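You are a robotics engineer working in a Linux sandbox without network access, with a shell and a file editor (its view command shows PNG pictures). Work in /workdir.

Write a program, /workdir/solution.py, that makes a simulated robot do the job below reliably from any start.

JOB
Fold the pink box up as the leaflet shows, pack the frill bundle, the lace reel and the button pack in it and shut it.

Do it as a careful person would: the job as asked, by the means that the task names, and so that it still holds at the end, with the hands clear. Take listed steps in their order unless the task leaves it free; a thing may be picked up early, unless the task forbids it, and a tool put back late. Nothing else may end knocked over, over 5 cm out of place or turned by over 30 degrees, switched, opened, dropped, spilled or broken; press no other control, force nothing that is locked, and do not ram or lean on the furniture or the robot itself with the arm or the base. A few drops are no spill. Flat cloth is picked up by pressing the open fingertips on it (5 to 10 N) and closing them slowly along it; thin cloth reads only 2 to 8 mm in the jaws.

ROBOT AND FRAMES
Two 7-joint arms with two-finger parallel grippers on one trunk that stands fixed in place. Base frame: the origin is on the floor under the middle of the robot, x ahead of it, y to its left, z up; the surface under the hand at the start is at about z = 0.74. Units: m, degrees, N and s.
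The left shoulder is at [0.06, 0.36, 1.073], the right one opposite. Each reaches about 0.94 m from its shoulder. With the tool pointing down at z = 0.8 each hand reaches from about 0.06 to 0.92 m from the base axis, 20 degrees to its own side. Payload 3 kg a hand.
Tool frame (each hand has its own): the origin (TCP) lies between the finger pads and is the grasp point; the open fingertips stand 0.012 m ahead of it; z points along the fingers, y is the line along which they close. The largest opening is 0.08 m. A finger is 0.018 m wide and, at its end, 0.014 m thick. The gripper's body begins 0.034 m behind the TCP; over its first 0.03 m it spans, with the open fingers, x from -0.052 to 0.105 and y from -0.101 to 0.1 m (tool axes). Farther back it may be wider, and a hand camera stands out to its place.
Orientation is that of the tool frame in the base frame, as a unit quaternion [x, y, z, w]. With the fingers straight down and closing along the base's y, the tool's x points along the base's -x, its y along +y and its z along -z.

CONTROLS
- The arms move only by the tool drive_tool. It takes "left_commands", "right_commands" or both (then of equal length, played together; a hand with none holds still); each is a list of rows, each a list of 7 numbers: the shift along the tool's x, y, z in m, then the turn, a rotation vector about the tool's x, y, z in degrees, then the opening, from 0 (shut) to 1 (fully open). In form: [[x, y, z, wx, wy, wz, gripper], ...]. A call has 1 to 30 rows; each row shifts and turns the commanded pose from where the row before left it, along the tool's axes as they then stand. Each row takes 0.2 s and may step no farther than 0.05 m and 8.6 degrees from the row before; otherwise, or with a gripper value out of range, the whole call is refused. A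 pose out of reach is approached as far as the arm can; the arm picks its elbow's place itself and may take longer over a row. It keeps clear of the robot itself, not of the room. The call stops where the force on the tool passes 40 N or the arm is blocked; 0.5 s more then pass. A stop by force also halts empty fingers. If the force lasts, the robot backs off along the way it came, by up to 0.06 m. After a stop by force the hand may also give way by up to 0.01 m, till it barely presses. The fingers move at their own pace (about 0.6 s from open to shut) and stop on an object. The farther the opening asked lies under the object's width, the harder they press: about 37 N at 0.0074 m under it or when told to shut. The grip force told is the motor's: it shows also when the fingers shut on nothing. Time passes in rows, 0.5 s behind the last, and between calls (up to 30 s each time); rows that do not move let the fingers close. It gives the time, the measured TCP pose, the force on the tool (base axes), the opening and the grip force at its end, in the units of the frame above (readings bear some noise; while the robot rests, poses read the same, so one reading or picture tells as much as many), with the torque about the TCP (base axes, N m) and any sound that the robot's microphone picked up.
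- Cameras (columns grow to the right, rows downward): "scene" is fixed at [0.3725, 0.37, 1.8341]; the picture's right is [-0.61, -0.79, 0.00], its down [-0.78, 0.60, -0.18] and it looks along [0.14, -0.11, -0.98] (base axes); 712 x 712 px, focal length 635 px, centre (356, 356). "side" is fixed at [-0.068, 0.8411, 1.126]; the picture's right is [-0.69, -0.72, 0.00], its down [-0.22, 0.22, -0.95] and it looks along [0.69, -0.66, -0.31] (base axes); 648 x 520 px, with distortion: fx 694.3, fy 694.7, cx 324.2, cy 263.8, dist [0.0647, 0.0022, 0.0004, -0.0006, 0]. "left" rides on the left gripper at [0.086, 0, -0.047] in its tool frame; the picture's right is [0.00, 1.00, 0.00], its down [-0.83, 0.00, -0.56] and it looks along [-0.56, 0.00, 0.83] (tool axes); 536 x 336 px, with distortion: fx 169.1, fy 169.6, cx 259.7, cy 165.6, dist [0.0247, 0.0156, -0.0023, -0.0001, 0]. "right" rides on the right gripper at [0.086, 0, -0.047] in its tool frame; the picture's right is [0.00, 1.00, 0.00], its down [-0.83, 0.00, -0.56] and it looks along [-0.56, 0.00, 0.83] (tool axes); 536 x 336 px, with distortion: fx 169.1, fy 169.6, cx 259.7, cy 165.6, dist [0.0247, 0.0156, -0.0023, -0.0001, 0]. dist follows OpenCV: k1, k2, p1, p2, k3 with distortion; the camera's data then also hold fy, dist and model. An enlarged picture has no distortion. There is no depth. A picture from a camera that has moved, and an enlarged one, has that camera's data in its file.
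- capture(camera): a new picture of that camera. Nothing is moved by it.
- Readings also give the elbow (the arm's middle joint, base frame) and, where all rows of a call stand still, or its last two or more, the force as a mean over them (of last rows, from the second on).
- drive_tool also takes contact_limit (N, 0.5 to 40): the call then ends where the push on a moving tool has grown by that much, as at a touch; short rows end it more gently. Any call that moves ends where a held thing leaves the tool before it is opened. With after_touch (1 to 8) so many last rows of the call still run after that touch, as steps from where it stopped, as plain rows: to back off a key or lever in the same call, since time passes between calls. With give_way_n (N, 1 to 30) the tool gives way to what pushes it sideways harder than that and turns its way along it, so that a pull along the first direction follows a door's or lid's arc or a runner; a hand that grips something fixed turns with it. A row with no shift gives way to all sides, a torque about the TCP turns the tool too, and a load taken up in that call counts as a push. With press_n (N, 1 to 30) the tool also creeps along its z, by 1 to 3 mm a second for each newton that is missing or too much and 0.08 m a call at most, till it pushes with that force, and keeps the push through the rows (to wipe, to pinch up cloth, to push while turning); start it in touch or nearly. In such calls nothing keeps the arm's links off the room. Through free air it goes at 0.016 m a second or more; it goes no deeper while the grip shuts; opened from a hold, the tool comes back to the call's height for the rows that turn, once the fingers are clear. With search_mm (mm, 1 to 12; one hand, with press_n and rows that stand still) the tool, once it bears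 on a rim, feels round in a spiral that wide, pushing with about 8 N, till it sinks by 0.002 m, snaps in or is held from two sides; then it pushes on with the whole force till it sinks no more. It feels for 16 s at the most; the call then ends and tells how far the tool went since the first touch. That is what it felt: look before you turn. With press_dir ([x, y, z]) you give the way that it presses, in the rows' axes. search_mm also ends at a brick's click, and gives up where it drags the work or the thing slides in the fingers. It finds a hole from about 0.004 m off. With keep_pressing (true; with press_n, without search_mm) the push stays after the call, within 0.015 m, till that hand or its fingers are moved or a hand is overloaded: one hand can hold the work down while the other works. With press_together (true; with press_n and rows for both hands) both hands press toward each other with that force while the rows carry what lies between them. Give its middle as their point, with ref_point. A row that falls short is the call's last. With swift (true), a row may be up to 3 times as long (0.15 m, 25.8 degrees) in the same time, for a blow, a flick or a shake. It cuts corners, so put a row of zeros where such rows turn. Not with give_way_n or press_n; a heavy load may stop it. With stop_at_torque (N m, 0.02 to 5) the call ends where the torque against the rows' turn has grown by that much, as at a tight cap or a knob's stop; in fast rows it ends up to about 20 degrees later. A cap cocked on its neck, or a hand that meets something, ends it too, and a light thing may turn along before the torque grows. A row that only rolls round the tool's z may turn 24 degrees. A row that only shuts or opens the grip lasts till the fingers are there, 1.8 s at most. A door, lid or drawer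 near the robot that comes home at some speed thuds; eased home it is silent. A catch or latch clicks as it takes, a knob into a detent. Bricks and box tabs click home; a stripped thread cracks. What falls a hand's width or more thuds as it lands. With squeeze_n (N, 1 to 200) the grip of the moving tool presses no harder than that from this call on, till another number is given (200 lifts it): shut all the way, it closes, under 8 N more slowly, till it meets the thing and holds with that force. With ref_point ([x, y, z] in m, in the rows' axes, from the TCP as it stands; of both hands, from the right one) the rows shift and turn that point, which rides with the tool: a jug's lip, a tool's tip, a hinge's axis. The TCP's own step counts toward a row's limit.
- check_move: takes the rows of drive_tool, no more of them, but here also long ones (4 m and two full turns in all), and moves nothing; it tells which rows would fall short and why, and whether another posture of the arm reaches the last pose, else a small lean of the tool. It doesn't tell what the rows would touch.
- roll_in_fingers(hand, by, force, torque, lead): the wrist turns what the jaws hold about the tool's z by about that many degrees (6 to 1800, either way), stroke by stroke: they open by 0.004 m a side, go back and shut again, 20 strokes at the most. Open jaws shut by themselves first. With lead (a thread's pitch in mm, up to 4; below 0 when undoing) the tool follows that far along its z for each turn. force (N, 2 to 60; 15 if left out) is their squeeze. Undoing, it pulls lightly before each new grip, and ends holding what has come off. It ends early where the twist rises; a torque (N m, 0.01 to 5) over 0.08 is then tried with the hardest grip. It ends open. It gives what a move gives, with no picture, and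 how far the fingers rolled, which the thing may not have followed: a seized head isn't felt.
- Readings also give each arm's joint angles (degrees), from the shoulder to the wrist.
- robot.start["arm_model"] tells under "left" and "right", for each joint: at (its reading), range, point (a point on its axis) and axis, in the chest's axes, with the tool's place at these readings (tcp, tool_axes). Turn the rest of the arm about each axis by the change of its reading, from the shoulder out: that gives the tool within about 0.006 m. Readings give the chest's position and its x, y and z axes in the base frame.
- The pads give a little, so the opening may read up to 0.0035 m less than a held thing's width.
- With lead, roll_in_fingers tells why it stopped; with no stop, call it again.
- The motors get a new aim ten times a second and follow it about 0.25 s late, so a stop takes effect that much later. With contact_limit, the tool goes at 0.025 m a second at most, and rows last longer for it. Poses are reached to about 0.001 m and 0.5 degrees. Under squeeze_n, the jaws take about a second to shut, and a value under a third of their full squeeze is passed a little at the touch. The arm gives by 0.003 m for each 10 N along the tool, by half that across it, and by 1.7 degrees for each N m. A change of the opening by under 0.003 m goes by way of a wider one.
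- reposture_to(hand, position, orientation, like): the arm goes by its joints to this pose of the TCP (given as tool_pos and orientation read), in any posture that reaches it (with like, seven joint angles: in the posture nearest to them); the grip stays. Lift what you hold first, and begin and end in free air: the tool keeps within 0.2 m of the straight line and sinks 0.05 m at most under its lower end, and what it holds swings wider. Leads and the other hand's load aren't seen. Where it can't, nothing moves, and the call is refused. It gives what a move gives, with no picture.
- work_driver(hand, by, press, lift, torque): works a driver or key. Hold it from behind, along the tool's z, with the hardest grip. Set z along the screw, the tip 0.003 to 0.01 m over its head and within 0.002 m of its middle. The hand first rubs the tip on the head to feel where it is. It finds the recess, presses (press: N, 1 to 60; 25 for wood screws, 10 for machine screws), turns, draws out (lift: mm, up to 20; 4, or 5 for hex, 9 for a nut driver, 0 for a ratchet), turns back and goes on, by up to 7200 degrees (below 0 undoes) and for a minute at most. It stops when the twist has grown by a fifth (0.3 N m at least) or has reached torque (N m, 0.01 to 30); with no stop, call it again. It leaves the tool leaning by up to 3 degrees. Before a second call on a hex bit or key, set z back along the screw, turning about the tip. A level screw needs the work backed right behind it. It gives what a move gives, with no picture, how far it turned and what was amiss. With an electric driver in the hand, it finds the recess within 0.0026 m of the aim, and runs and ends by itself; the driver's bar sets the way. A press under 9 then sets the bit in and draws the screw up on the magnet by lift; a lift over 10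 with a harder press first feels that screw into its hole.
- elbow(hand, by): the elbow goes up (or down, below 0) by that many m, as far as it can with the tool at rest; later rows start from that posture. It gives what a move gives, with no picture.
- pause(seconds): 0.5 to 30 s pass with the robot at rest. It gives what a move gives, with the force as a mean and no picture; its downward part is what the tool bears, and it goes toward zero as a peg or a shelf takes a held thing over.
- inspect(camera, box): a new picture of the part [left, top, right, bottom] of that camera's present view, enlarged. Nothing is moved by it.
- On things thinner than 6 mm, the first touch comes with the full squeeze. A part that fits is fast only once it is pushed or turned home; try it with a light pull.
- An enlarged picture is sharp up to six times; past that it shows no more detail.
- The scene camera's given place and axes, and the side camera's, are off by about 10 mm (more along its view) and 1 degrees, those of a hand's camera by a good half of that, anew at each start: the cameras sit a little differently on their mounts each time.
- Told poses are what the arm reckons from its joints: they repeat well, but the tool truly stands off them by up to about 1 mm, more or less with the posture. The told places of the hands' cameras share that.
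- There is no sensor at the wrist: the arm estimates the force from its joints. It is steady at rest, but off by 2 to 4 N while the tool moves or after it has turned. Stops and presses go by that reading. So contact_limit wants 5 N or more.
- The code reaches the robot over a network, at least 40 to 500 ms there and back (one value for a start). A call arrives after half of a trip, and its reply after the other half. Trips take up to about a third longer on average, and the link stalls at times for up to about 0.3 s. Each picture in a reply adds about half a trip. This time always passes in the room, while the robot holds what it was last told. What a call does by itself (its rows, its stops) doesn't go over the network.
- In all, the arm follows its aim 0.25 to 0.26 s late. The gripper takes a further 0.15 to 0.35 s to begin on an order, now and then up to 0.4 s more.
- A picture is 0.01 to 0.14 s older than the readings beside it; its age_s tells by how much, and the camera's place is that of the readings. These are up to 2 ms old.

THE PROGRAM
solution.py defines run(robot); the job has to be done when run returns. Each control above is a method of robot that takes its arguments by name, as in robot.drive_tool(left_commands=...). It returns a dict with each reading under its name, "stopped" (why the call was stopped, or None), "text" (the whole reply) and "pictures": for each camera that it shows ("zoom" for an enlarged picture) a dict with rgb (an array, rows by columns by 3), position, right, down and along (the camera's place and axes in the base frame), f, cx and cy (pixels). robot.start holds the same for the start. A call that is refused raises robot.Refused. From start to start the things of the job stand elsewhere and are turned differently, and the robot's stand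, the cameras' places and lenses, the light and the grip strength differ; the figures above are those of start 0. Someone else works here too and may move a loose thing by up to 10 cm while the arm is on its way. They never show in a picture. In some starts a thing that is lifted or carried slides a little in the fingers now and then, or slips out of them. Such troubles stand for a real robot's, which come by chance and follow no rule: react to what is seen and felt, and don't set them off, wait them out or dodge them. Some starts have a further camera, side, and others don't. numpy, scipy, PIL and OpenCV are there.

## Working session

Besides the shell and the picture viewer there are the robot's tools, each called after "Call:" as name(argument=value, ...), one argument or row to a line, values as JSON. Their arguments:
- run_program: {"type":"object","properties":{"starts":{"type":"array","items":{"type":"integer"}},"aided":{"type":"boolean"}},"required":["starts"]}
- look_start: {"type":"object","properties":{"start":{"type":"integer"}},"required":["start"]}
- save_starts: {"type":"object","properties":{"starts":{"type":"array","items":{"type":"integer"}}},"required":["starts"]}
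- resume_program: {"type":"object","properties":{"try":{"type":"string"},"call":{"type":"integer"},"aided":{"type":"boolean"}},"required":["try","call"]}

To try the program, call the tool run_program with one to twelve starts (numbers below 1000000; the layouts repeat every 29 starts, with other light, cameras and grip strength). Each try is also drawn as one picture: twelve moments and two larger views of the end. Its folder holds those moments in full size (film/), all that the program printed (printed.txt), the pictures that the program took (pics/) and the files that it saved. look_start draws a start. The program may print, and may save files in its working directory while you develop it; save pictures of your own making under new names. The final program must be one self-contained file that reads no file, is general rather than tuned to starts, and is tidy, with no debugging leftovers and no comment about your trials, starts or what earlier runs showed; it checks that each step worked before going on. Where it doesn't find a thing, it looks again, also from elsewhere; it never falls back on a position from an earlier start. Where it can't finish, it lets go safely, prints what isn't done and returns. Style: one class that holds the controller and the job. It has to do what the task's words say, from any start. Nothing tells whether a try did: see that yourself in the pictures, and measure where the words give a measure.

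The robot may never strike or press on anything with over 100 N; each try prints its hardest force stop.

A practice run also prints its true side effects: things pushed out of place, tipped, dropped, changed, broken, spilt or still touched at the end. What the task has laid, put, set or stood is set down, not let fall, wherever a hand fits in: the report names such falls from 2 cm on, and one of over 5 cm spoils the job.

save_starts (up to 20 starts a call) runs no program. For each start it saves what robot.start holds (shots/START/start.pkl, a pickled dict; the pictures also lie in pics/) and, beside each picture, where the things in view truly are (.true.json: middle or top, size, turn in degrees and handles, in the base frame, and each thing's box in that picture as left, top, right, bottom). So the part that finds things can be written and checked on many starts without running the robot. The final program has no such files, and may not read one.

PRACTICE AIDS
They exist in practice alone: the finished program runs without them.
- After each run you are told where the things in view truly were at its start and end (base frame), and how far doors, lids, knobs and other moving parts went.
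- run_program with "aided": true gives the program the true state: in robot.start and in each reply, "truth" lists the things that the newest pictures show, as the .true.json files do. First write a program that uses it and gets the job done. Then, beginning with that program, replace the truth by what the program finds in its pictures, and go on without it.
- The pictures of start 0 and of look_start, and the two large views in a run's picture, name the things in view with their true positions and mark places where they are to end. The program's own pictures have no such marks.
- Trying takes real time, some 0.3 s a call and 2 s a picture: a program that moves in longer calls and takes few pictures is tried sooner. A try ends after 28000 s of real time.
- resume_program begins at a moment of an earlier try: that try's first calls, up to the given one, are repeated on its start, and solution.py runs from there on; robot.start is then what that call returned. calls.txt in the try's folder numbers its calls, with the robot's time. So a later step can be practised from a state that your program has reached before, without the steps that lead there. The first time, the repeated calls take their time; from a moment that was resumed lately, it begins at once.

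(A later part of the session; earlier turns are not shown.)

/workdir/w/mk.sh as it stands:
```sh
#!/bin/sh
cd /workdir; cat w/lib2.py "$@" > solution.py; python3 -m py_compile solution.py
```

```bash
cd /workdir/f; ls -la; wc -l *.py; cat mk.sh; cat a_head.py a2_model.py b_motion.py
```

```text
total 232
drwxr-xr-x 2 agent agent  4096 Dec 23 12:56 .
drwxr-xr-x 9 agent agent  4096 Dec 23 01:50 ..
-rw-r--r-- 1 agent agent  3486 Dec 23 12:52 a2_model.py
-rw-r--r-- 1 agent agent  2001 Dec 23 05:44 a_head.py
-rw-r--r-- 1 agent agent  1572 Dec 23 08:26 air.py
-rw-r--r-- 1 agent agent   527 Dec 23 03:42 ang.py
-rw-r--r-- 1 agent agent 10078 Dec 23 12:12 b_motion.py
-rw-r--r-- 1 agent agent 16830 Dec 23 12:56 c_vision.py
-rw-r--r-- 1 agent agent  6018 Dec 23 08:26 d_survey.py
-rw-r--r-- 1 agent agent   511 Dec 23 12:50 data.py
-rw-r--r-- 1 agent agent  7132 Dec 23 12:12 dev.py
-rw-r--r-- 1 agent agent  2730 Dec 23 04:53 dry.py
-rw-r--r-- 1 agent agent   576 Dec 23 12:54 e.py
-rw-r--r-- 1 agent agent  7071 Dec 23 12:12 e_items.py
-rw-r--r-- 1 agent agent   239 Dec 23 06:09 ed.py
-rw-r--r-- 1 agent agent 12062 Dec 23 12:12 f_fold.py
-rw-r--r-- 1 agent agent  9468 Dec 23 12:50 g_lid.py
-rw-r--r-- 1 agent agent  2555 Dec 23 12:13 g_z.py
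-rw-r--r-- 1 agent agent    54 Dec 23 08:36 m1.py
-rw-r--r-- 1 agent agent   105 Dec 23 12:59 m2.py
-rwxr-xr-x 1 agent agent   776 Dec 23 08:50 mk.sh
-rw-r--r-- 1 agent agent   900 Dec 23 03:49 names.py
-rw-r--r-- 1 agent agent  1744 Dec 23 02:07 off.py
-rw-r--r-- 1 agent agent 10079 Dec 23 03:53 old_fold.txt
-rw-r--r-- 1 agent agent 10610 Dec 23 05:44 old_fold2.txt
-rw-r--r-- 1 agent agent  1204 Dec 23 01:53 p1.py
-rw-r--r-- 1 agent agent   913 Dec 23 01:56 t1.py
-rw-r--r-- 1 agent agent  1348 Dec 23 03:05 t10.py
-rw-r--r-- 1 agent agent   494 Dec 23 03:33 t11.py
-rw-r--r-- 1 agent agent   962 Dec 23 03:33 t12.py
-rw-r--r-- 1 agent agent  2004 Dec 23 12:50 t13.py
-rw-r--r-- 1 agent agent  1977 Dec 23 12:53 t14.py
-rw-r--r-- 1 agent agent   596 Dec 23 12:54 t15.py
-rw-r--r-- 1 agent agent  1471 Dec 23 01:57 t2.py
-rw-r--r-- 1 agent agent  1947 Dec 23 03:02 t3.py
-rw-r--r-- 1 agent agent  1539 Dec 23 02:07 t4.py
-rw-r--r-- 1 agent agent   875 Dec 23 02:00 t5.py
-rw-r--r-- 1 agent agent  1020 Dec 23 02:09 t6.py
-rw-r--r-- 1 agent agent   803 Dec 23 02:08 t7.py
-rw-r--r-- 1 agent agent  1019 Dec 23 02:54 t8.py
-rw-r--r-- 1 agent agent   755 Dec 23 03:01 t9.py
    68 a2_model.py
    70 a_head.py
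    33 air.py
     9 ang.py
   200 b_motion.py
   285 c_vision.py
   106 d_survey.py
    11 data.py
   105 dev.py
    51 dry.py
     8 e.py
   122 e_items.py
     4 ed.py
   218 f_fold.py
   172 g_lid.py
    56 g_z.py
     2 m1.py
     3 m2.py
    14 names.py
    32 off.py
    22 p1.py
    15 t1.py
    18 t10.py
     9 t11.py
    19 t12.py
    31 t13.py
    35 t14.py
     8 t15.py
    26 t2.py
    27 t3.py
    20 t4.py
    13 t5.py
    16 t6.py
    13 t7.py
    17 t8.py
    11 t9.py
  1869 total
#!/bin/sh
# usage: f/mk.sh main.py [run_prefix step]
cd /workdir; cat f/a_head.py f/a2_model.py f/b_motion.py f/c_vision.py f/d_survey.py f/e_items.py f/f_fold.py $(ls f/g_*.py 2>/dev/null) f/dev.py > solution.py
if [ -n "$2" ]; then python3 - "$2" "$3" >> solution.py <<'P'
import sys,glob,pickle,base64
r=sorted(glob.glob('/workdir/runs/%s*'%sys.argv[1]))[0]; k=sys.argv[2]; k=int(k) if k.isdigit() else k
S=pickle.load(open(r+'/snaps.pkl','rb')); n,s=S[k]; n+=len(open(r+'/calls.txt').read().strip().split('\n'))-S['end'] if 'end' in S else 0
print('STATE=%r'%base64.b64encode(s)); print(r,'call',n,file=sys.stderr)
P
else echo "STATE=None" >> solution.py; fi
echo "FIRST=${3:-0}" >> solution.py; cat $1 >> solution.py; python3 -m py_compile solution.py
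python3 f/names.py
"""Folds the pink mailer box, packs frill bundle, lace reel and button pack in it and shuts it.

Lengths are in mm and angles in degrees. Poses of the fingertips are given in the box frame: its
origin lies on the table under the middle of the box's base, X points toward the robot, Y toward
the lid and Z up. The arm at the front wall's end is FRONT, the one at the lid's end is LID.
"""
import re

import cv2
import numpy as np
from scipy import ndimage
from scipy.spatial.transform import Rotation

EX, EY, EZ = np.eye(3)
TABLE = 740.0
ARMS = FRONT, LID = -1, 1
SIDES = FAR, NEAR = -1, 1
HANDS = ('left', 'right')
TIP = 12.0
FINGER = 14.0
HALF_PAD = 9.0
HALF_CARD = 1.33


def sin(angle):
    return np.sin(np.radians(angle))


def cos(angle):
    return np.cos(np.radians(angle))


def vec(*values):
    return np.array(values, float)


def turn(rotation_vector):
    return Rotation.from_rotvec(rotation_vector, degrees=True).as_matrix()


def turn_between(first, second):
    return Rotation.from_matrix(first.T @ second).as_rotvec(degrees=True)


def wrap(angle, period=360.0):
    return (angle + period / 2) % period - period / 2


def tool_pose(tip, along, camera, gap=None):
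    """TCP, tool axes and opening for fingertips at tip that point along, the hand camera on the given side."""
    z = along / np.linalg.norm(along)
    x = camera - z * (camera @ z)
    x = x / np.linalg.norm(x)
    return tip - TIP * z, np.column_stack([x, np.cross(z, x), z]), gap


def heading(angle):
    return vec(cos(angle), sin(angle))


def underside(angle):
    """The outer normal of a panel that has been raised by angle, as (out, up)."""
    return vec(sin(angle), -cos(angle))


def leading_corner(angle, lean, length, lap):
    """Where, as (out, up) from the crease, the corner of a leaning finger is that pushes a panel from outside."""
    edge = length * heading(angle) + HALF_CARD * underside(angle)
    return edge - lap * (vec(sin(lean), cos(lean)) if angle + lean < 90 else heading(angle))


def on_lid(back, lid, along, out=0):
    """Y and Z of the place along the lid from its crease and out from its middle plane, at these creases' angles."""
    return vec(81.5, HALF_CARD) + 53.2 * heading(back) + along * heading(back + lid) + out * underside(back + lid)


def mirrored(half):
    return half + [(-x, y) for x, y in reversed(half)]


def oblong(length, width):
    return mirrored([(length / 2, -width / 2), (length / 2, width / 2)])


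def blank_panels():
    """Each panel of the flat blank: its parent, a point on its crease, the way out from there, its outline."""
    panels = {
        'base': (None, (0, 0), (0, 0), mirrored([(101.5, -81.5), (101.5, 81.5)])),
        'front wall': ('base', (0, -81.5), (0, -1), mirrored([(103, -134.5), (103, -81.5)])),
        'wall top': ('front wall', (0, -134.5), (0, -1), mirrored([(99, -141.3), (99, -134.5)])),
        'inner wall': ('wall top', (0, -141.3), (0, -1), mirrored(
            [(38, -194), (39, -197), (72.5, -197), (73.5, -194), (95.7, -194), (99, -141.3)])),
        'back wall': ('base', (0, 81.5), (0, 1), mirrored([(101.2, 81.5), (101.2, 134.7)])),
        'lid': ('back wall', (0, 134.7), (0, 1), mirrored([(98, 134.7), (98, 287.7)])),
        'flap': ('lid', (0, 287.7), (0, 1), mirrored([(92.6, 287.7), (80.6, 332)])),
    }
    wing = [(97.2, 141), (106.7, 142.7), (113.7, 147.5), (125, 158.7), (133.7, 172.5), (142.5, 189.7), (142.5, 262.5), (97.2, 281)]
    wall = [(101.5, -79.6), (154.7, -79.6), (154.7, 77), (101.5, 77)]
    ear = [(105, 78.3), (105, 138.5), (142.9, 138.5), (152.9, 118.5), (152.9, 78.3)]
    for side in (FAR, NEAR):
        panels['side', side] = 'base', (side * 101.5, 0), (side, 0), vec(*wall) * (side, 1)
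        panels['wing', side] = 'lid', (side * 97.2, 0), (side, 0), vec(*wing) * (side, 1)
        for end in (FRONT, LID):
            panels['ear', side, end] = ('side', side), (0, end * 78.3), (0, end), vec(*ear) * (side, end) - (0, 1.3)
    return panels


def spaced(outline, spacing):
    """Points along a closed outline, its corners among them."""
    corners = vec(*outline)
    return np.vstack([np.linspace(start, end, int(np.linalg.norm(end - start) / spacing) + 1, endpoint=False)
                      for start, end in zip(corners, np.roll(corners, -1, axis=0))])


PANELS = blank_panels()
PANEL_RIMS = [spaced(panel[3], 6) for panel in PANELS.values()]
CREASES = list(PANELS)[1:]
CREASE_AXES = np.cross([(*PANELS[name][2], 0) for name in CREASES], EZ)
MOUNT_SPREAD = vec(6, 6, 6, 0.6, 0.6, 0.6)
FLAT_SPREAD = vec(30, 30, 10, *[0.01] * len(CREASES))
PAIRS = {'side': (101.5, 53.0, 0), 'wing': (97.2, 45.3, 224)}
BOX = 'pink box'
ITEM_HEIGHT = 20.0
ITEMS = {'frill bundle': (100, 52), 'lace reel': (52, 52), 'button pack': (80, 40)}
RING = [(26 * cos(angle), 26 * sin(angle)) for angle in range(0, 360, 15)]
ITEM_RIMS = {
    'frill bundle': {10: oblong(84, 52), 20: oblong(76, 44)},
    'lace reel': {0: RING, 20: RING},
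    'button pack': {0: oblong(80, 40), 20: oblong(80, 40)},
}
PACKED = {'frill bundle': (-31, -17, 0), 'lace reel': (-36, 43, 90), 'button pack': (49, 30, 90)}
GRASP_HEIGHT = 9.0
SHOULDER = (60, 360)
NEAREST, FARTHEST = 325, 735
BLANK_AREA = mirrored([(125, -235), (170, -150), (170, 150), (155, 290), (110, 370)])
WORK_AREA = mirrored([(150, -300), (210, -230), (250, -40), (250, 200), (190, 315)])
CELL = 5
MAP = np.stack(np.meshgrid(np.arange(200, 900, CELL), np.arange(-750, 750, CELL), [TABLE], indexing='ij'), axis=-1)[:, :, 0]

class BoxPacker:
    def __init__(self, robot):
        self.robot = robot
        self.reading = robot.start
        self.hand = {FRONT: 'left', LID: 'right'}
        self.aim = {hand: self.measured(hand) for hand in HANDS}
        self.opening = {hand: self.reading[hand + '_finger_gap'] * 1000 for hand in HANDS}
        self.clicks = 0
        self.white = {}
        self.box = np.zeros(3 + len(CREASES))
        self.items = {}
        self.held = None
        self.lean = np.zeros(2)
        self.places = {}
        self.mounts = {camera: np.zeros(6) for camera in ('scene', *HANDS)}
        self.set_frame((470, 0, 180))

    # ---------------------------------------------------------------- frames and poses

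    def set_frame(self, place):
        """Puts the box frame at (x, y, yaw); it is mirrored if the lid lies to the robot's left."""
        self.place = vec(*place)
        self.origin = vec(place[0], place[1], TABLE)
        self.axes = turn(EZ * place[2]) @ self.handedness()

    def handedness(self):
        return np.diag([1 if self.hand[LID] == 'right' else -1, 1, 1])

    def pose(self, tip, along=-EZ, camera=EX, gap=None):
        return tool_pose(self.origin + self.axes @ vec(*tip), self.axes @ along, self.axes @ camera, gap)

    def shifted(self, arm, by=(0, 0, 0), gap=None):
        position, axes = self.aim[self.hand[arm]]
        return position + self.axes @ vec(*by), axes, gap

    def lifted(self, arm, height):
        """The path straight up to a height, empty if the fingertips are higher already."""
        rise = height - self.tip(arm)[2]
        return [self.shifted(arm, (0, 0, rise))] if rise > 5 else []

    def pitched(self, pose, angle, pivot):
        """A pose turned about the line along X through pivot."""
        spin = self.axes @ turn(EX * angle) @ self.axes.T
        centre = self.origin + self.axes @ vec(*pivot)
        return centre + spin @ (pose[0] - centre), spin @ pose[1], pose[2]

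    def measured(self, hand):
        return (vec(*self.reading[hand + '_tool_pos']) * 1000,
                Rotation.from_quat(self.reading[hand + '_orientation']).as_matrix())

    def tip(self, arm):
        position, axes = self.measured(self.hand[arm])
        return self.axes.T @ (position + TIP * axes[:, 2] - self.origin)

    def gap(self, arm):
        return self.reading[self.hand[arm] + '_finger_gap'] * 1000

    def force(self, arm):
        return self.axes.T @ vec(*self.reading[self.hand[arm] + '_contact_force'])

    # ---------------------------------------------------------------- motion

    def interpolate(self, hand, path, step, swing):
        (position, axes), gap, poses = self.aim[hand], self.opening[hand], []
        for target, target_axes, new_gap in path:
            gap = gap if new_gap is None else new_gap
            spin = turn_between(axes, target_axes)
            count = int(np.ceil(max(np.linalg.norm(target - position) / step, np.linalg.norm(spin) / swing, 0.5) - 1e-6))
            poses += [(position + (target - position) * part, axes @ turn(spin * part), gap)
                      for part in np.arange(1, count + 1) / count]
            position, axes = target, target_axes
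        return poses

    def row_to(self, hand, target, target_axes, gap):
        """The next row toward a pose. Rows are rounded as the robot rounds them, so that no error adds up."""
        position, axes = self.aim[hand]
        shift, spin = np.round(axes.T @ (target - position), 1), np.round(turn_between(axes, target_axes), 1)
        self.aim[hand], self.opening[hand] = (position + axes @ shift, axes @ turn(spin)), gap
        return [*map(float, shift / 1000), *map(float, spin), float(np.clip(gap / 80, 0, 1))]

    def move_both(self, front, lid, step=45, swing=8, still=0, slack=5, **options):
        """Plays the two arms' paths together; raises RuntimeError if they are stopped or end over slack short.

        Card that slides out from between open fingers is no reason to stop.
        """
        paths = {self.hand[arm]: self.interpolate(self.hand[arm], path, step, swing)
                 for arm, path in ((FRONT, front), (LID, lid)) if path}
        length = max((len(poses) + still for poses in paths.values()), default=0)
        for first in range(0, length, 30):
            commands = {hand + '_commands': [self.row_to(hand, *poses[min(index, len(poses) - 1)])
                                             for index in range(first, min(first + 30, length))]
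                        for hand, poses in paths.items()}
            self.reading = self.robot.drive_tool(**commands, **options)
            self.clicks += self.reading['text'].count('click')
            stopped, short = self.reading['stopped'], 'short' in self.reading['text']
            miss = max(self.miss(hand) for hand in paths)
            for hand in HANDS:
                if stopped or hand in paths and (short or self.strayed(hand)):
                    self.aim[hand] = self.measured(hand)
            if stopped and 'left the tool' in stopped and self.opening[re.search(r'(\w+) hand', stopped)[1]] > 0:
                row = first + int(re.search(r'row (\d+)', stopped)[1])
                rest = [paths.get(self.hand[arm], []) for arm in ARMS]
                return self.move_both(*(poses[min(row, len(poses) - 1):] for poses in rest),
                                      step=step, swing=swing, still=still, slack=slack, **options)
            if stopped and 'contact_limit' in options:
                return
            if stopped or short and miss > slack:
                raise RuntimeError(stopped or 'a pose is out of reach')

    def move(self, arm, *path, **options):
        self.move_both(*((path, ()) if arm == FRONT else ((), path)), **options)

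    def miss(self, hand):
        """How far a hand is from where it was sent; a degree counts as 2 mm."""
        (position, axes), (target, target_axes) = self.measured(hand), self.aim[hand]
        return max(np.linalg.norm(position - target), 2 * np.linalg.norm(turn_between(axes, target_axes)))

    def strayed(self, hand):
        """True if a hand that nothing pushes is not where it was sent."""
        free = self.measured(hand)[0][2] > TABLE + 85 and np.linalg.norm(self.reading[hand + '_contact_force']) < 6
        return free and self.miss(hand) > 4

    def raise_elbows(self):
        """Brings back up an elbow that has swung to the side."""
        for hand, side in zip(HANDS, (1, -1)):
            tool, elbow = (vec(*self.reading[hand + part][:2]) * 1000 - vec(*SHOULDER) * (1, side)
                           for part in ('_tool_pos', '_elbow'))
            if abs(tool[0] * elbow[1] - tool[1] * elbow[0]) > 45 * np.linalg.norm(tool):
                self.reading = self.robot.elbow(hand=hand, by=0.15)

    def wait(self, seconds):
        self.reading = self.robot.pause(seconds=seconds)
        self.clicks += self.reading['text'].count('click')

    def move_pair(self, path, **options):
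        """Moves both arms; path(arm) gives the poses of each."""
        self.move_both(path(FRONT), path(LID), **options)

    def carry(self, arms, goal):
        """Takes the box, held by the given arms, and its frame to the goal (x, y, yaw); the arms keep in step."""
        start, origin, axes = self.place, self.origin, self.axes
        rows = int(np.linalg.norm(goal[:2] - start[:2]) / 9 + abs(goal[2] - start[2]) / 2) + 1
        paths = {arm: [] for arm in ARMS}
        for part in np.arange(1, rows + 1) / rows:
            self.set_frame(start + part * (goal - start))
            spin = self.axes @ axes.T
            for arm in arms:
                position, tool = self.aim[self.hand[arm]]
                paths[arm].append((self.origin + spin @ (position - origin), spin @ tool, None))
        self.box[:3] = goal
        self.move_pair(paths.get)

    def grip(self, arm, thinnest, thickest, **options):
        self.move(arm, self.shifted(arm, gap=0), **options)
        if not thinnest <= self.gap(arm) <= thickest:
            raise RuntimeError(f'the fingers shut at {self.gap(arm):.0f} mm')

    def let_go(self, arm):
        self.move(arm, self.shifted(arm, gap=30))
        self.move(arm, self.shifted(arm, (0, 0, 75)))

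    def reach_edges(self, arms, pose_at):
        """Sets these arms' fingertips beside edges of the flat card and returns their heights, just clear of the table.

        pose_at(arm, height, clear) is the pose that far outside the edge. The table's height is felt on the card.
        """
        def follow(stops, step):
            self.move_pair(lambda arm: [pose_at(arm, *stop) for stop in stops(arm) if arm in arms], step=step)

        follow(lambda arm: [(20, -10)], 45)
        follow(lambda arm: [(6, -10)], 8)
        follow(lambda arm: [(0.8, -10)], 1)
        felt = {arm: self.measured(self.hand[arm])[0][2] - pose_at(arm, 0, 0)[0][2] for arm in ARMS}
        if max(felt[arm] for arm in arms) > 6:
            raise RuntimeError('something lies on the card or under it')
        heights = {arm: min(felt[arm] - 2.2, 1.8) for arm in ARMS}
        follow(lambda arm: [(18, -10), (18, 8), (6, 8)], 15)
        follow(lambda arm: [(heights[arm], 8)], 1)
        return heights

    def withdraw(self):
        """Opens both hands, draws them back from whatever they touch and lifts them apart."""
        def opened(arm):
            return [self.shifted(arm, gap=min(80, self.gap(arm) + 16))]

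        def backed(arm):
            position, axes = self.aim[self.hand[arm]]
            return [(position - 45 * axes[:, 2], axes, None)]

        def lifted(arm):
            position, axes = self.aim[self.hand[arm]]
            return [(position + (0, 50 * self.side_of(arm), max(0, 170 - self.tip(arm)[2])), axes, None)]

        self.aim = {hand: self.measured(hand) for hand in HANDS}
        for path in (opened, backed, lifted):
            try:
                self.move_pair(path, step=15, still=2, slack=100, squeeze_n=200)
            except RuntimeError as trouble:
                print(f'While drawing the hands back: {trouble}')
```

```bash
cd /workdir/f; cat f_fold.py; cat g_z.py; cat dev.py; cat m1.py m2.py
```

```text
    # ---------------------------------------------------------------- bringing the blank within reach

    def plan_places(self):
        """Where the box is to lie for each part of the work: clear of the table's edge and of what stands behind."""
        behind = ~self.bare & self.table & (np.abs(MAP[..., 1]) < 280) & (MAP[..., 0] > self.edge + 250)
        limit = MAP[behind.sum(axis=1) * CELL > 80, 0, 0].min(initial=900)
        bench = max(min(480, limit - 190), self.edge + 120, 435)
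        side, yaw = self.side_of(FRONT), self.place[2] - wrap(self.place[2], 180)
        self.places = {'walls': vec(bench, 30 * side, yaw), 'lid': vec(bench, max(200, bench - 295) * side, yaw),
                       'packing': vec(bench, 0, yaw + 90 * side)}

    def work_zone(self):
        return self.footprint(vec(*WORK_AREA) * (1, self.side_of(FRONT)), (self.places['walls'][0], 0, 0))

    def clear_way(self):
        """Sets aside the items that lie where the blank will be slid or folded."""
        goal, zone = self.places['walls'], self.work_zone()
        for part in np.linspace(0, 1, 9):
            zone |= self.footprint(BLANK_AREA, self.place + part * (goal - self.place))
        for _ in range(8):
            in_the_way = [name for name in ITEMS if (self.item_cells(name) & zone).any()]
            if not in_the_way:
                return
            self.set_aside(self.pick(in_the_way[0]), in_the_way[0], zone)
            self.seek_items(self.overview())
        raise RuntimeError('the items are still in the way')

    def slide_blank(self, goal):
        """Clamps the flat blank by its ends, lifts them a little and slides it to the goal."""
        def at(arm, height, clear):
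            out, up = vec((196.7 if arm == FRONT else 331.9) + clear, height) + HALF_PAD * heading(3)
            return self.pose((0, arm * out, up), vec(0, arm * sin(3), -cos(3)), arm * EY, 80)

        self.look()
        self.move_pair(lambda arm: [at(arm, 90, -10)])
        heights = self.reach_edges(ARMS, at)
        self.move_pair(lambda arm: [at(arm, heights[arm], -4.5)], step=1.2, still=1)
        self.move_pair(lambda arm: [at(arm, heights[arm] + 7, -4.5)], step=1.5)
        self.carry(ARMS, goal)
        self.move_pair(lambda arm: [at(arm, heights[arm] + 7, 8)], step=4)

    def slide_box(self, goal):
        """Takes the box by its far side wall and slides it to the goal."""
        self.move(LID, *self.aloft(LID))
        self.grip_side(FRONT, FAR, -10, 0)
        self.carry([FRONT], goal)
        self.let_go(FRONT)

    def bring_to(self, place):
        goal = self.places[place] + (0, 0, 360 * round((self.place[2] - self.places[place][2]) / 360))
        for _ in range(4):
            if np.linalg.norm(self.place[:2] - goal[:2]) < 15 and abs(self.place[2] - goal[2]) < 4:
                return
            (self.slide_box if self.angle(('side', FAR)) > 70 else self.slide_blank)(goal)
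            self.look()
        raise RuntimeError('the box did not follow the hands')

    # ---------------------------------------------------------------- side walls and their ears

    def outside(self, kind, arm, corner, lean=0, aside=0):
        """FRONT at the far or LID at the near one of a pair of panels, the fingers' leading corner (out, up) from its crease."""
        crease, _, y = PAIRS[kind]
        out, up = corner + HALF_PAD * heading(-lean)
        return self.pose((arm * (crease + out), y + arm * aside, up), vec(-arm * sin(lean), 0, -cos(lean)), gap=44)

    def stand_by(self, kind):
        """Takes the hands past each other, on their way to or from a pair of panels."""
        y = PAIRS[kind][2]
        self.move_both([self.pose((-170, y - 90, 170))], [self.pose((180, y + 110, 195))])

    def press(self, kind, arm):
        """Presses the base or the lid flat on the table, near the crease on this arm's side."""
        for height, step in ((100, 45), (50, 45), (12, 10), (-2 if arm == FAR else -1, 1.5)):
            self.move(arm, self.outside(kind, arm, vec(-45, height), 15, 25), step=step)

    def leave_panel(self, kind, arm, expected, least):
        """Takes the hands off a side wall or wing and checks the angle at which it stays."""
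        self.move_pair(lambda each: [self.shifted(each, (each * 6, 0, 12)), self.shifted(each, (each * 15, 0, 100))], step=20)
        self.stand_by(kind)
        self.expect({(kind, arm): expected})
        self.look(*((kind, side) for side in SIDES))
        if self.angle((kind, arm)) < least:
            raise RuntimeError(f'a {kind} did not stay up')

    def lift_edge(self, kind, arm):
        """Lifts a flat side wall or wing by its edge; the second stroke gets under what the first has left raised."""
        def at(angle, radius, rise=0):
            return self.outside(kind, arm, radius * heading(angle) + (0, rise), np.interp(angle, (15, 55), (0, 15)))

        width = PAIRS[kind][1]
        if self.angle((kind, arm)) > 22:
            return
        self.stand_by(kind)
        for each in (NEAR, FAR):
            if each == arm:
                self.move(arm, at(0, width - 10, 90), at(0, width - 10, 20))
            else:
                self.press(kind, each)
        lowest = self.reach_edges([arm], lambda _, height, clear: at(0, width + clear, height))[arm]
        squeeze = 9 if arm == FAR else 12
        for height in (lowest, lowest + 1.5):
            self.move(arm, at(0, width + 8, height), step=3)
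            self.move(arm, at(0, width - squeeze, height), step=1.5)
            self.move(arm, *(at(angle, width - np.interp(angle, (25, 64), (squeeze, 7)), height)
                             for angle in (2, 5, *range(8, 65, 7))), still=6)
            self.brief((kind, arm))
            self.move(arm, at(52, width - 2), at(40, width + 4), at(28, width + 12), at(10, width + 12), step=15)
        self.leave_panel(kind, arm, 30, 18)

    def fold_up(self, kind, arm):
        """Bends a lifted side wall or wing so far that it springs back upright, the far one of a pair first.

        The other hand presses the box down, or stops it at the foot of the panel that is up already.
        """
        def at(angle, clear=0, rise=0):
            lean = np.interp(angle, (60, 135), (0, 25))
            corner = leading_corner(angle, lean, PAIRS[kind][1], 14) + (clear, HALF_CARD + rise)
            return self.outside(kind, arm, corner, lean)

        self.stand_by(kind)
        if arm == FAR:
            self.press(kind, NEAR)
        self.move(arm, at(25, 18, 80), at(25, 18, 10))
        if arm == NEAR:
            self.move(FAR, *(self.outside(kind, FAR, corner, 20) for corner in ((28, 100), (28, 25))))
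            self.move(FAR, *(self.outside(kind, FAR, corner, 20) for corner in ((12, 9), (2, 9))), step=5)
        self.move(arm, at(25, 14), *map(at, np.linspace(28, 154, 22)), step=8)
        self.wait(6)
        self.move(arm, *map(at, np.linspace(144, 64, 9)), step=12)
        self.leave_panel(kind, arm, 88, 76)

    def on_side(self, arm, side, angle, radius, y=0, lean=0, gap=None):
        """The jaws astride a side wall that stands at angle, their tips radius from its crease."""
        up = vec(side * cos(angle), 0, sin(angle))
        return self.pose(vec(side * 101.5, y, HALF_CARD) + radius * up, -up * cos(lean) - arm * EY * sin(lean), arm * EY, gap)

    def grip_side(self, arm, side, y, lean):
        angle = min(90, self.angle(('side', side)))
        self.move(arm, self.on_side(arm, side, 90, 110, y, lean, 44), self.on_side(arm, side, angle, 70, y, lean))
        self.move(arm, self.on_side(arm, side, angle, 36, y, lean), self.on_side(arm, side, 90, 36, y, lean), step=15)
        self.grip(arm, 1, 6)

    def fold_ear(self, side, arm):
        """One hand holds the side wall while the other sweeps the ear at its own end inward."""
        ear = 'ear', side, arm

        def at(angle, rise=0):
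            along, behind = vec(-side * sin(angle), arm * cos(angle)), vec(side * cos(angle), arm * sin(angle))
            lean = np.interp(angle, (-18, 30), (14, 0)) if side == FAR else 0
            finger = HALF_CARD + FINGER * abs(behind[0]) + HALF_PAD * abs(behind[1]) + 18 * sin(lean)
            place = vec(side * 101.5, arm * 78.3) + 40 * along + finger * behind
            return self.pose((*place, 35 + rise), vec(-sin(lean), -arm * sin(14), -1), arm * EY, 0)

        self.move(arm, self.pose((side * 100, arm * 160, 130), camera=arm * EY, gap=0))
        self.grip_side(-arm, side, -arm * 55, 22)
        self.move(arm, at(-18, 70), at(-18), step=30)
        self.move(arm, *map(at, np.linspace(0, 145, 11)), step=12)
        self.wait(4)
        self.move(arm, *map(at, np.linspace(130, 65, 5)), at(65, 70), step=20)
        self.let_go(-arm)
        self.expect({ear: 83})
        self.look(ear)
        if self.angle(ear) < 55:
            raise RuntimeError('an ear did not stay folded')

    # ---------------------------------------------------------------- the front wall

    def on_front(self, gap, height, lean=0, opening=None):
        """The jaws astride the front wall, the outer finger against it."""
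        y, z = vec(-83, height) + gap / 2 * heading(lean)
        return self.pose((-20, y, z), vec(0, sin(lean), -cos(lean)), gap=gap if opening is None else opening)

    def roll_front(self):
        """Raises the front wall and rolls the inner wall over the ears till its tabs click into the base."""
        def pushing(corner, lean):
            y, z = corner - (FINGER + 18) * heading(lean)
            return self.pose((-20, y, z), vec(0, sin(lean), -cos(lean)), gap=36)

        def raising(angle, clear=0, rise=0):
            lean = np.interp(angle, (0, 60, 100), (30, 25, 15))
            out, up = leading_corner(angle, lean, 109.7, 15)
            return pushing(vec(-81.5 - out - clear, HALF_CARD + up + rise), lean)

        def rolling(angle, radius):
            out, up = 6.8 * heading(45 + angle / 2) + radius * heading(angle) + HALF_CARD * underside(angle)
            return pushing(vec(-81.5 - out, 53 + HALF_CARD + up), np.interp(angle, (100, 170), (15, 0)))

        def tilted(pose, part=1):
            return self.pitched(pose, -14 * part, (0, 81.5, 0))

        self.grip_side(LID, NEAR, 52, 18)
        hold, parts = self.on_side(LID, NEAR, 90, 36, 52, 18), np.linspace(0, 1, 9)[1:]
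        self.move(LID, tilted(hold), swing=3)
        self.move(FRONT, tilted(raising(0, 20, 80)), tilted(raising(0, 20)), step=30)
        self.move(FRONT, tilted(raising(0)), step=8)
        self.move_both([tilted(raising(42 * part), 1 - part) for part in parts], [tilted(hold, 1 - part) for part in parts])
        self.move(FRONT, *map(raising, np.linspace(42, 96, 10)))
        self.move(FRONT, *map(rolling, np.linspace(105, 175, 8), np.linspace(35, 27, 8)), step=8)
        self.move(FRONT, self.pose((-20, -72, 57)), self.pose((-20, -72, 46)),
                  self.pose((-20, -66, 40)), self.pose((-20, -66, 25)), step=4)
        self.clicks = 0
        self.move(FRONT, self.on_front(32, 22), self.on_front(28, 18), self.on_front(24, 14), still=3)
        self.move(FRONT, self.on_front(14, 14, opening=0), still=4)
        for _ in range(3):
            if self.clicks < 2:
                self.move(FRONT, self.on_front(12, 14, 10, 0), swing=4)
                self.move(FRONT, self.on_front(10, 14, -6, 0), self.on_front(10, 14, 0, 0), swing=4, slack=20)
        self.move(FRONT, self.on_front(10, 14, 0, 0))
        self.move(LID, self.shifted(LID, gap=30))
        self.move(LID, self.shifted(LID, (0, 10, 35)), self.shifted(LID, (0, 100, 105)))
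        self.let_go(FRONT)
        self.expect({'front wall': 90, 'wall top': 80, 'inner wall': 100, ('side', FAR): 89, ('side', NEAR): 89})
        self.expect({('ear', side, FRONT): 90 for side in SIDES})
        self.look('front wall', 'wall top', 'inner wall')
        self.note('clicks', self.clicks)
        if self.angle('front wall') < 80 or self.angle('wall top') + self.angle('inner wall') < 150:
            raise RuntimeError("the inner wall's tabs did not hold")

    # ---------------------------------------------------------------- the job

    def prepare(self):
        self.map_table(self.survey())
        self.plan_places()

    def steps(self):
        """The job's parts in the leaflet's order: what each achieves, where the box lies for it, and the call."""
        raising = self.lift_edge, self.fold_up
        return [('finding the box and the items', None, self.prepare), ('making room', None, self.clear_way),
                *(('the side walls', 'walls', step, 'side', side) for step in raising for side in SIDES),
                *(('the ears', 'walls', self.fold_ear, side, end) for side in SIDES for end in (LID, FRONT)),
                ('the front wall', 'walls', self.roll_front), ('the flap', 'lid', self.fold_back_and_flap),
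                *(('the wings', 'lid', step, 'wing', side) for step in raising for side in SIDES),
                ('the back wall', 'lid', self.raise_back_wall),
                *((f'packing the {name}', 'packing', self.pack, name) for name in ITEMS),
                ('shutting the lid', 'walls', self.shut)]

    def attempt(self, place, step, *arguments):
        """Runs a step with the box at its place, and again from a fresh look if it fails."""
        for tries_left in (3, 2, 1, 0):
            try:
                if place:
                    self.bring_to(place)
                return step(*arguments)
            except (RuntimeError, self.robot.Refused) as trouble:
                if not tries_left:
                    raise
                print(f'Trying again, as {trouble}.')
                self.recover()
                if self.places:
                    self.look(*CREASES)

    def recover(self):
        """Sets down what is held and frees both hands."""
        self.aim = {hand: self.measured(hand) for hand in HANDS}
        if self.held:
            try:
                self.put_back()
            except RuntimeError as trouble:
                print(f'Nothing was put back, as {trouble}.')
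            self.held = None
        self.withdraw()

    def run(self):
        steps = self.steps()
        for index, (_, *call) in enumerate(steps):
            try:
                self.attempt(*call)
            except (RuntimeError, ValueError, self.robot.Refused) as trouble:
                self.recover()
                left = ', '.join(dict.fromkeys(step[0] for step in steps[index:]))
                print(f'Stopped, as {trouble}. Not done: {left}.')
                return
        print('The box is folded, packed and shut.')

import pickle, base64, traceback
import sys
np.set_printoptions(precision=1, suppress=True, linewidth=200)
SHORT={'front wall':'fw','wall top':'wt','inner wall':'iw','back wall':'bw','lid':'lid','flap':'fl'}
def short(n): return SHORT.get(n) or n[0][0]+'FN'[n[1]>0]+('fb'[n[2]>0] if len(n)>2 else '')
class Proxy:
    def __init__(s,r): s.r=r; s.start=r.start; s.n=0; s.T={}; s.fresh=set(); s.Refused=r.Refused; s.upd(r.start)
    def upd(s,o):
        t=o.get('truth'); s.fresh=set()
        for x in (t['things'] if isinstance(t,dict) else t or []): s.T[x['name']]=x; s.fresh.add(x['name'])
    def __getattr__(s,k):
        f=getattr(s.r,k)
        def g(**kw):
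            s.n+=1; o=f(**kw); s.upd(o); s.last=o; return o
        return g
class Dev(BoxPacker):
    once=(); verbose=False; guided=False; tag=''
    def __init__(s,robot,state=None):
        p=Proxy(robot)
        if 'left_tool_pos' not in p.start: p.start=p.pause(seconds=0.5)
        super().__init__(p); s.log=[]; s.snaps={}; s.notes=[]
        if state: s.__dict__.update(pickle.loads(base64.b64decode(state)))
    def snap(s,k):
        s.snaps[k]=(s.robot.n,pickle.dumps({a:v for a,v in s.__dict__.items() if a not in('robot','reading','log','snaps','notes','verbose','guided','tag','shown','cams','joints')}))
    def take(s,camera):
        v=super().take(camera); p=dict(s.robot.last['pictures'][camera]); p.pop('rgb')
        s.log.append(dict(tag=s.tag,cam=camera,pic=p,truth=s.robot.last.get('truth'),box=s.box.copy(),items=dict(s.items),hand=dict(s.hand),white=dict(s.white),mounts={k:m.copy() for k,m in s.mounts.items()},
            reading={k:x for k,x in s.reading.items() if k not in('pictures','truth','arm_model')}))
        return v
    def tname(s,n):
        if isinstance(n,str): return 'pink box '+{'flap':'lid flap'}.get(n,n)
        lr='right' if n[1]*s.side_of(FRONT)>0 else 'left'
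        return 'pink box '+lr+{'side':' side','wing':' lid wing'}.get(n[0],' '+('back' if n[-1]>0 else 'front')+' ear')
    def true(s):
        T=s.robot.T
        if 'pink box' not in T: return None
        b=T['pink box']; a=b['yaw']
        for m,n in (('pink box back wall','pink box front wall'),('pink box right side','pink box left side')):
            if m in s.robot.fresh and n in s.robot.fresh:
                v=np.array(T[m]['pivot'])-T[n]['pivot']; a=np.degrees(np.arctan2(v[1],v[0]))-(0 if 'side' in m else 90); break
        return vec(b['centre'][0]*1000,b['centre'][1]*1000,s.box[2]+wrap(a-s.box[2]),*[T.get(s.tname(n),{}).get('now',np.nan) for n in CREASES])
    def angles(s):
        t=s.true()
        if t is None: return ''
        d=s.axes.T@(vec(*t[:2],TABLE)-s.origin)
        old=getattr(s,'shown',np.zeros(len(CREASES))); new=np.where(np.abs(t[3:]-old)>2,t[3:],old); s.shown=new
        return ' '.join(f'{short(n)}={a:.0f}' for n,a,b in zip(CREASES,new,old) if a!=b)+f" |{d[0]:.0f},{d[1]:.0f} y{wrap(t[2]-s.place[2]):.0f} t{s.robot.T['pink box']['tilt']:.0f}"
    def find_box(s,views,loose):
        s.log[-1]['loose']=list(loose); ok=super().find_box(views,loose); t=s.true()
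        if t is None: print(f'  look {s.share:.2f}',s.box[:3],' '.join(f'{short(n)}={s.angle(n):.0f}' for n in loose)); return ok
        e=s.box-t; bad=np.abs(e[:2]).max()>3 or abs(e[2])>1.2 or not ok
        off=' '.join(f'{short(n)}={a:.0f}/{b:.0f}' for n,a,b in zip(CREASES,s.box[3:],t[3:]) if n in loose and len(loose)<5 or abs(a-b)>(20 if n[0]=='ear' else 8))
        if s.verbose or bad or s.share<0.9 or any(abs(x)>8 for n,x in zip(CREASES,e[3:]) if n in loose): print(f"  look {s.share:.2f} e{e[:3]} {off}",'BAD'*int(bad))
        if s.guided and (bad or np.nanmax(np.abs(e[3:]))>10): s.box=np.where(np.isnan(t),s.box,t); s.set_frame(t[:3]); return True
        return ok
    def find_item(s,name,views,spots):
        f=super().find_item(name,views,spots); T=s.robot.T.get(name); s.log[-1].setdefault('sought',[]).append(name)
        if f is None: print(f'  {name[:5]} none {s.score:.2f}')
        elif T:
            e=np.r_[f[:2]-np.multiply(T['centre'][:2],1000),wrap(f[2]-T['yaw'],180)*(name!='lace reel')]
            if s.verbose or np.abs(e[:2]).max()>4 or abs(e[2])>7: print(f"  {name[:5]} z{views[0]['position'][2]-TABLE:.0f} {s.score:.2f} e{e}")
        return f
    def raise_elbows(s):
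        n=s.robot.n; e=[s.reading[h+'_elbow'] for h in HANDS]; super().raise_elbows()
        if s.robot.n>n and s.verbose: print('  elbow',np.multiply(e,1000).ravel(),np.multiply([s.reading[h+'_elbow'] for h in HANDS],1000).ravel(),s.strayed('left'),s.strayed('right'))
    def strayed(s,h):
        r=super().strayed(h)
        if r: print('  strayed',s.robot.n,h,s.measured(h)[0]-s.aim[h][0],turn_between(s.measured(h)[1],s.aim[h][1]))
        return r
    def note(s,*a): print(*[str(x).replace('np.float64','') for x in a],end=' ')
    def brief(s,n): print('%.0f'%s.robot.T.get(s.tname(n),{}).get('now',-99),end=' ')
    def show(s,tag):
        f=lambda v:','.join('%.0f'%x for x in v).replace('-0,','0,')
        print(f'  {tag}:',*[f"{'FL'[a>0]}({f(s.tip(a))}) F({f(s.force(a))}) g{s.gap(a):.1f}" for a in ARMS],s.angles(),*([[round(x) for x in s.reading[s.hand[a]+'_joint angles']] for a in ARMS] if getattr(s,'joints',0) else ()))
    def move_both(s,front,lid,**kw):
        try: super().move_both(front,lid,**kw)
        except RuntimeError: s.show(f'STOP {s.robot.n}'); print('   ',[l[:150] for l in s.reading['text'].split('\n') if 'short' in l][:1]); raise
        ex=[l[:90] for l in s.reading['text'].split('\n') if 'heard' in l and 'click' not in l]
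        ex+=[l[l.find('row'):][:110] for l in s.reading['text'].split('\n') if 'short' in l][:1]
        if ex: print('  ',s.robot.n,ex)
        if s.verbose: s.show(s.robot.n)
    def zoom(s,cam='side',p=(0,0,40),half=200):
        s.cams=getattr(s,'cams',{})
        if cam not in s.cams:
            c=dict(s.robot.capture(camera=cam)['pictures'][cam]); c['size']=c.pop('rgb').shape[:2]; s.cams[cam]=c; s.log.append(None)
        c=s.cams[cam]; q=(s.origin+s.axes@vec(*p))/1000-c['position']; z=q@c['along']
        u=q@c['right']/z*c['f']+c['cx']; v=q@c['down']/z*c['f']+c['cy']; d=half/1000/z*c['f']; H,W=c['size']; e=d*H/W
        s.robot.inspect(camera=cam,box=[int(max(0,u-d)),int(max(0,v-e)),int(min(W,u+d)),int(min(H,v+e))]); s.log.append(None)
    def play(s,first=0,last=99,tries=True):
        s.__dict__.setdefault('held',None)
        try:
            for k,(_,pl,f,*a) in list(enumerate(s.steps()))[first:last]:
                s.snap(k); s.tag=f.__name__; print(k,end='; ')
                if tries and k not in s.once: s.attempt(pl,f,*a)
                else:
                    if pl: s.bring_to(pl)
                    f(*a)
            s.snap(k+1)
        except RuntimeError as e: print('FAILED',e); tries and s.recover()
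        except Exception: traceback.print_exc()
        s.done()
    def done(s):
        s.snaps['end']=s.robot.n
        print('t',s.reading['t'],'calls',s.robot.n,'bench',[p[0] for p in getattr(s,'places',{}).values()],s.angles()); pickle.dump(s.log,open('log.pkl','wb')); pickle.dump(s.snaps,open('snaps.pkl','wb'))
def run(robot):
    d=Dev(robot,STATE); d.play(FIRST)
def run(robot):
    d=Dev(robot,STATE); d.verbose=True; d.joints=1
    d.play(FIRST,FIRST+2,tries=False)
```

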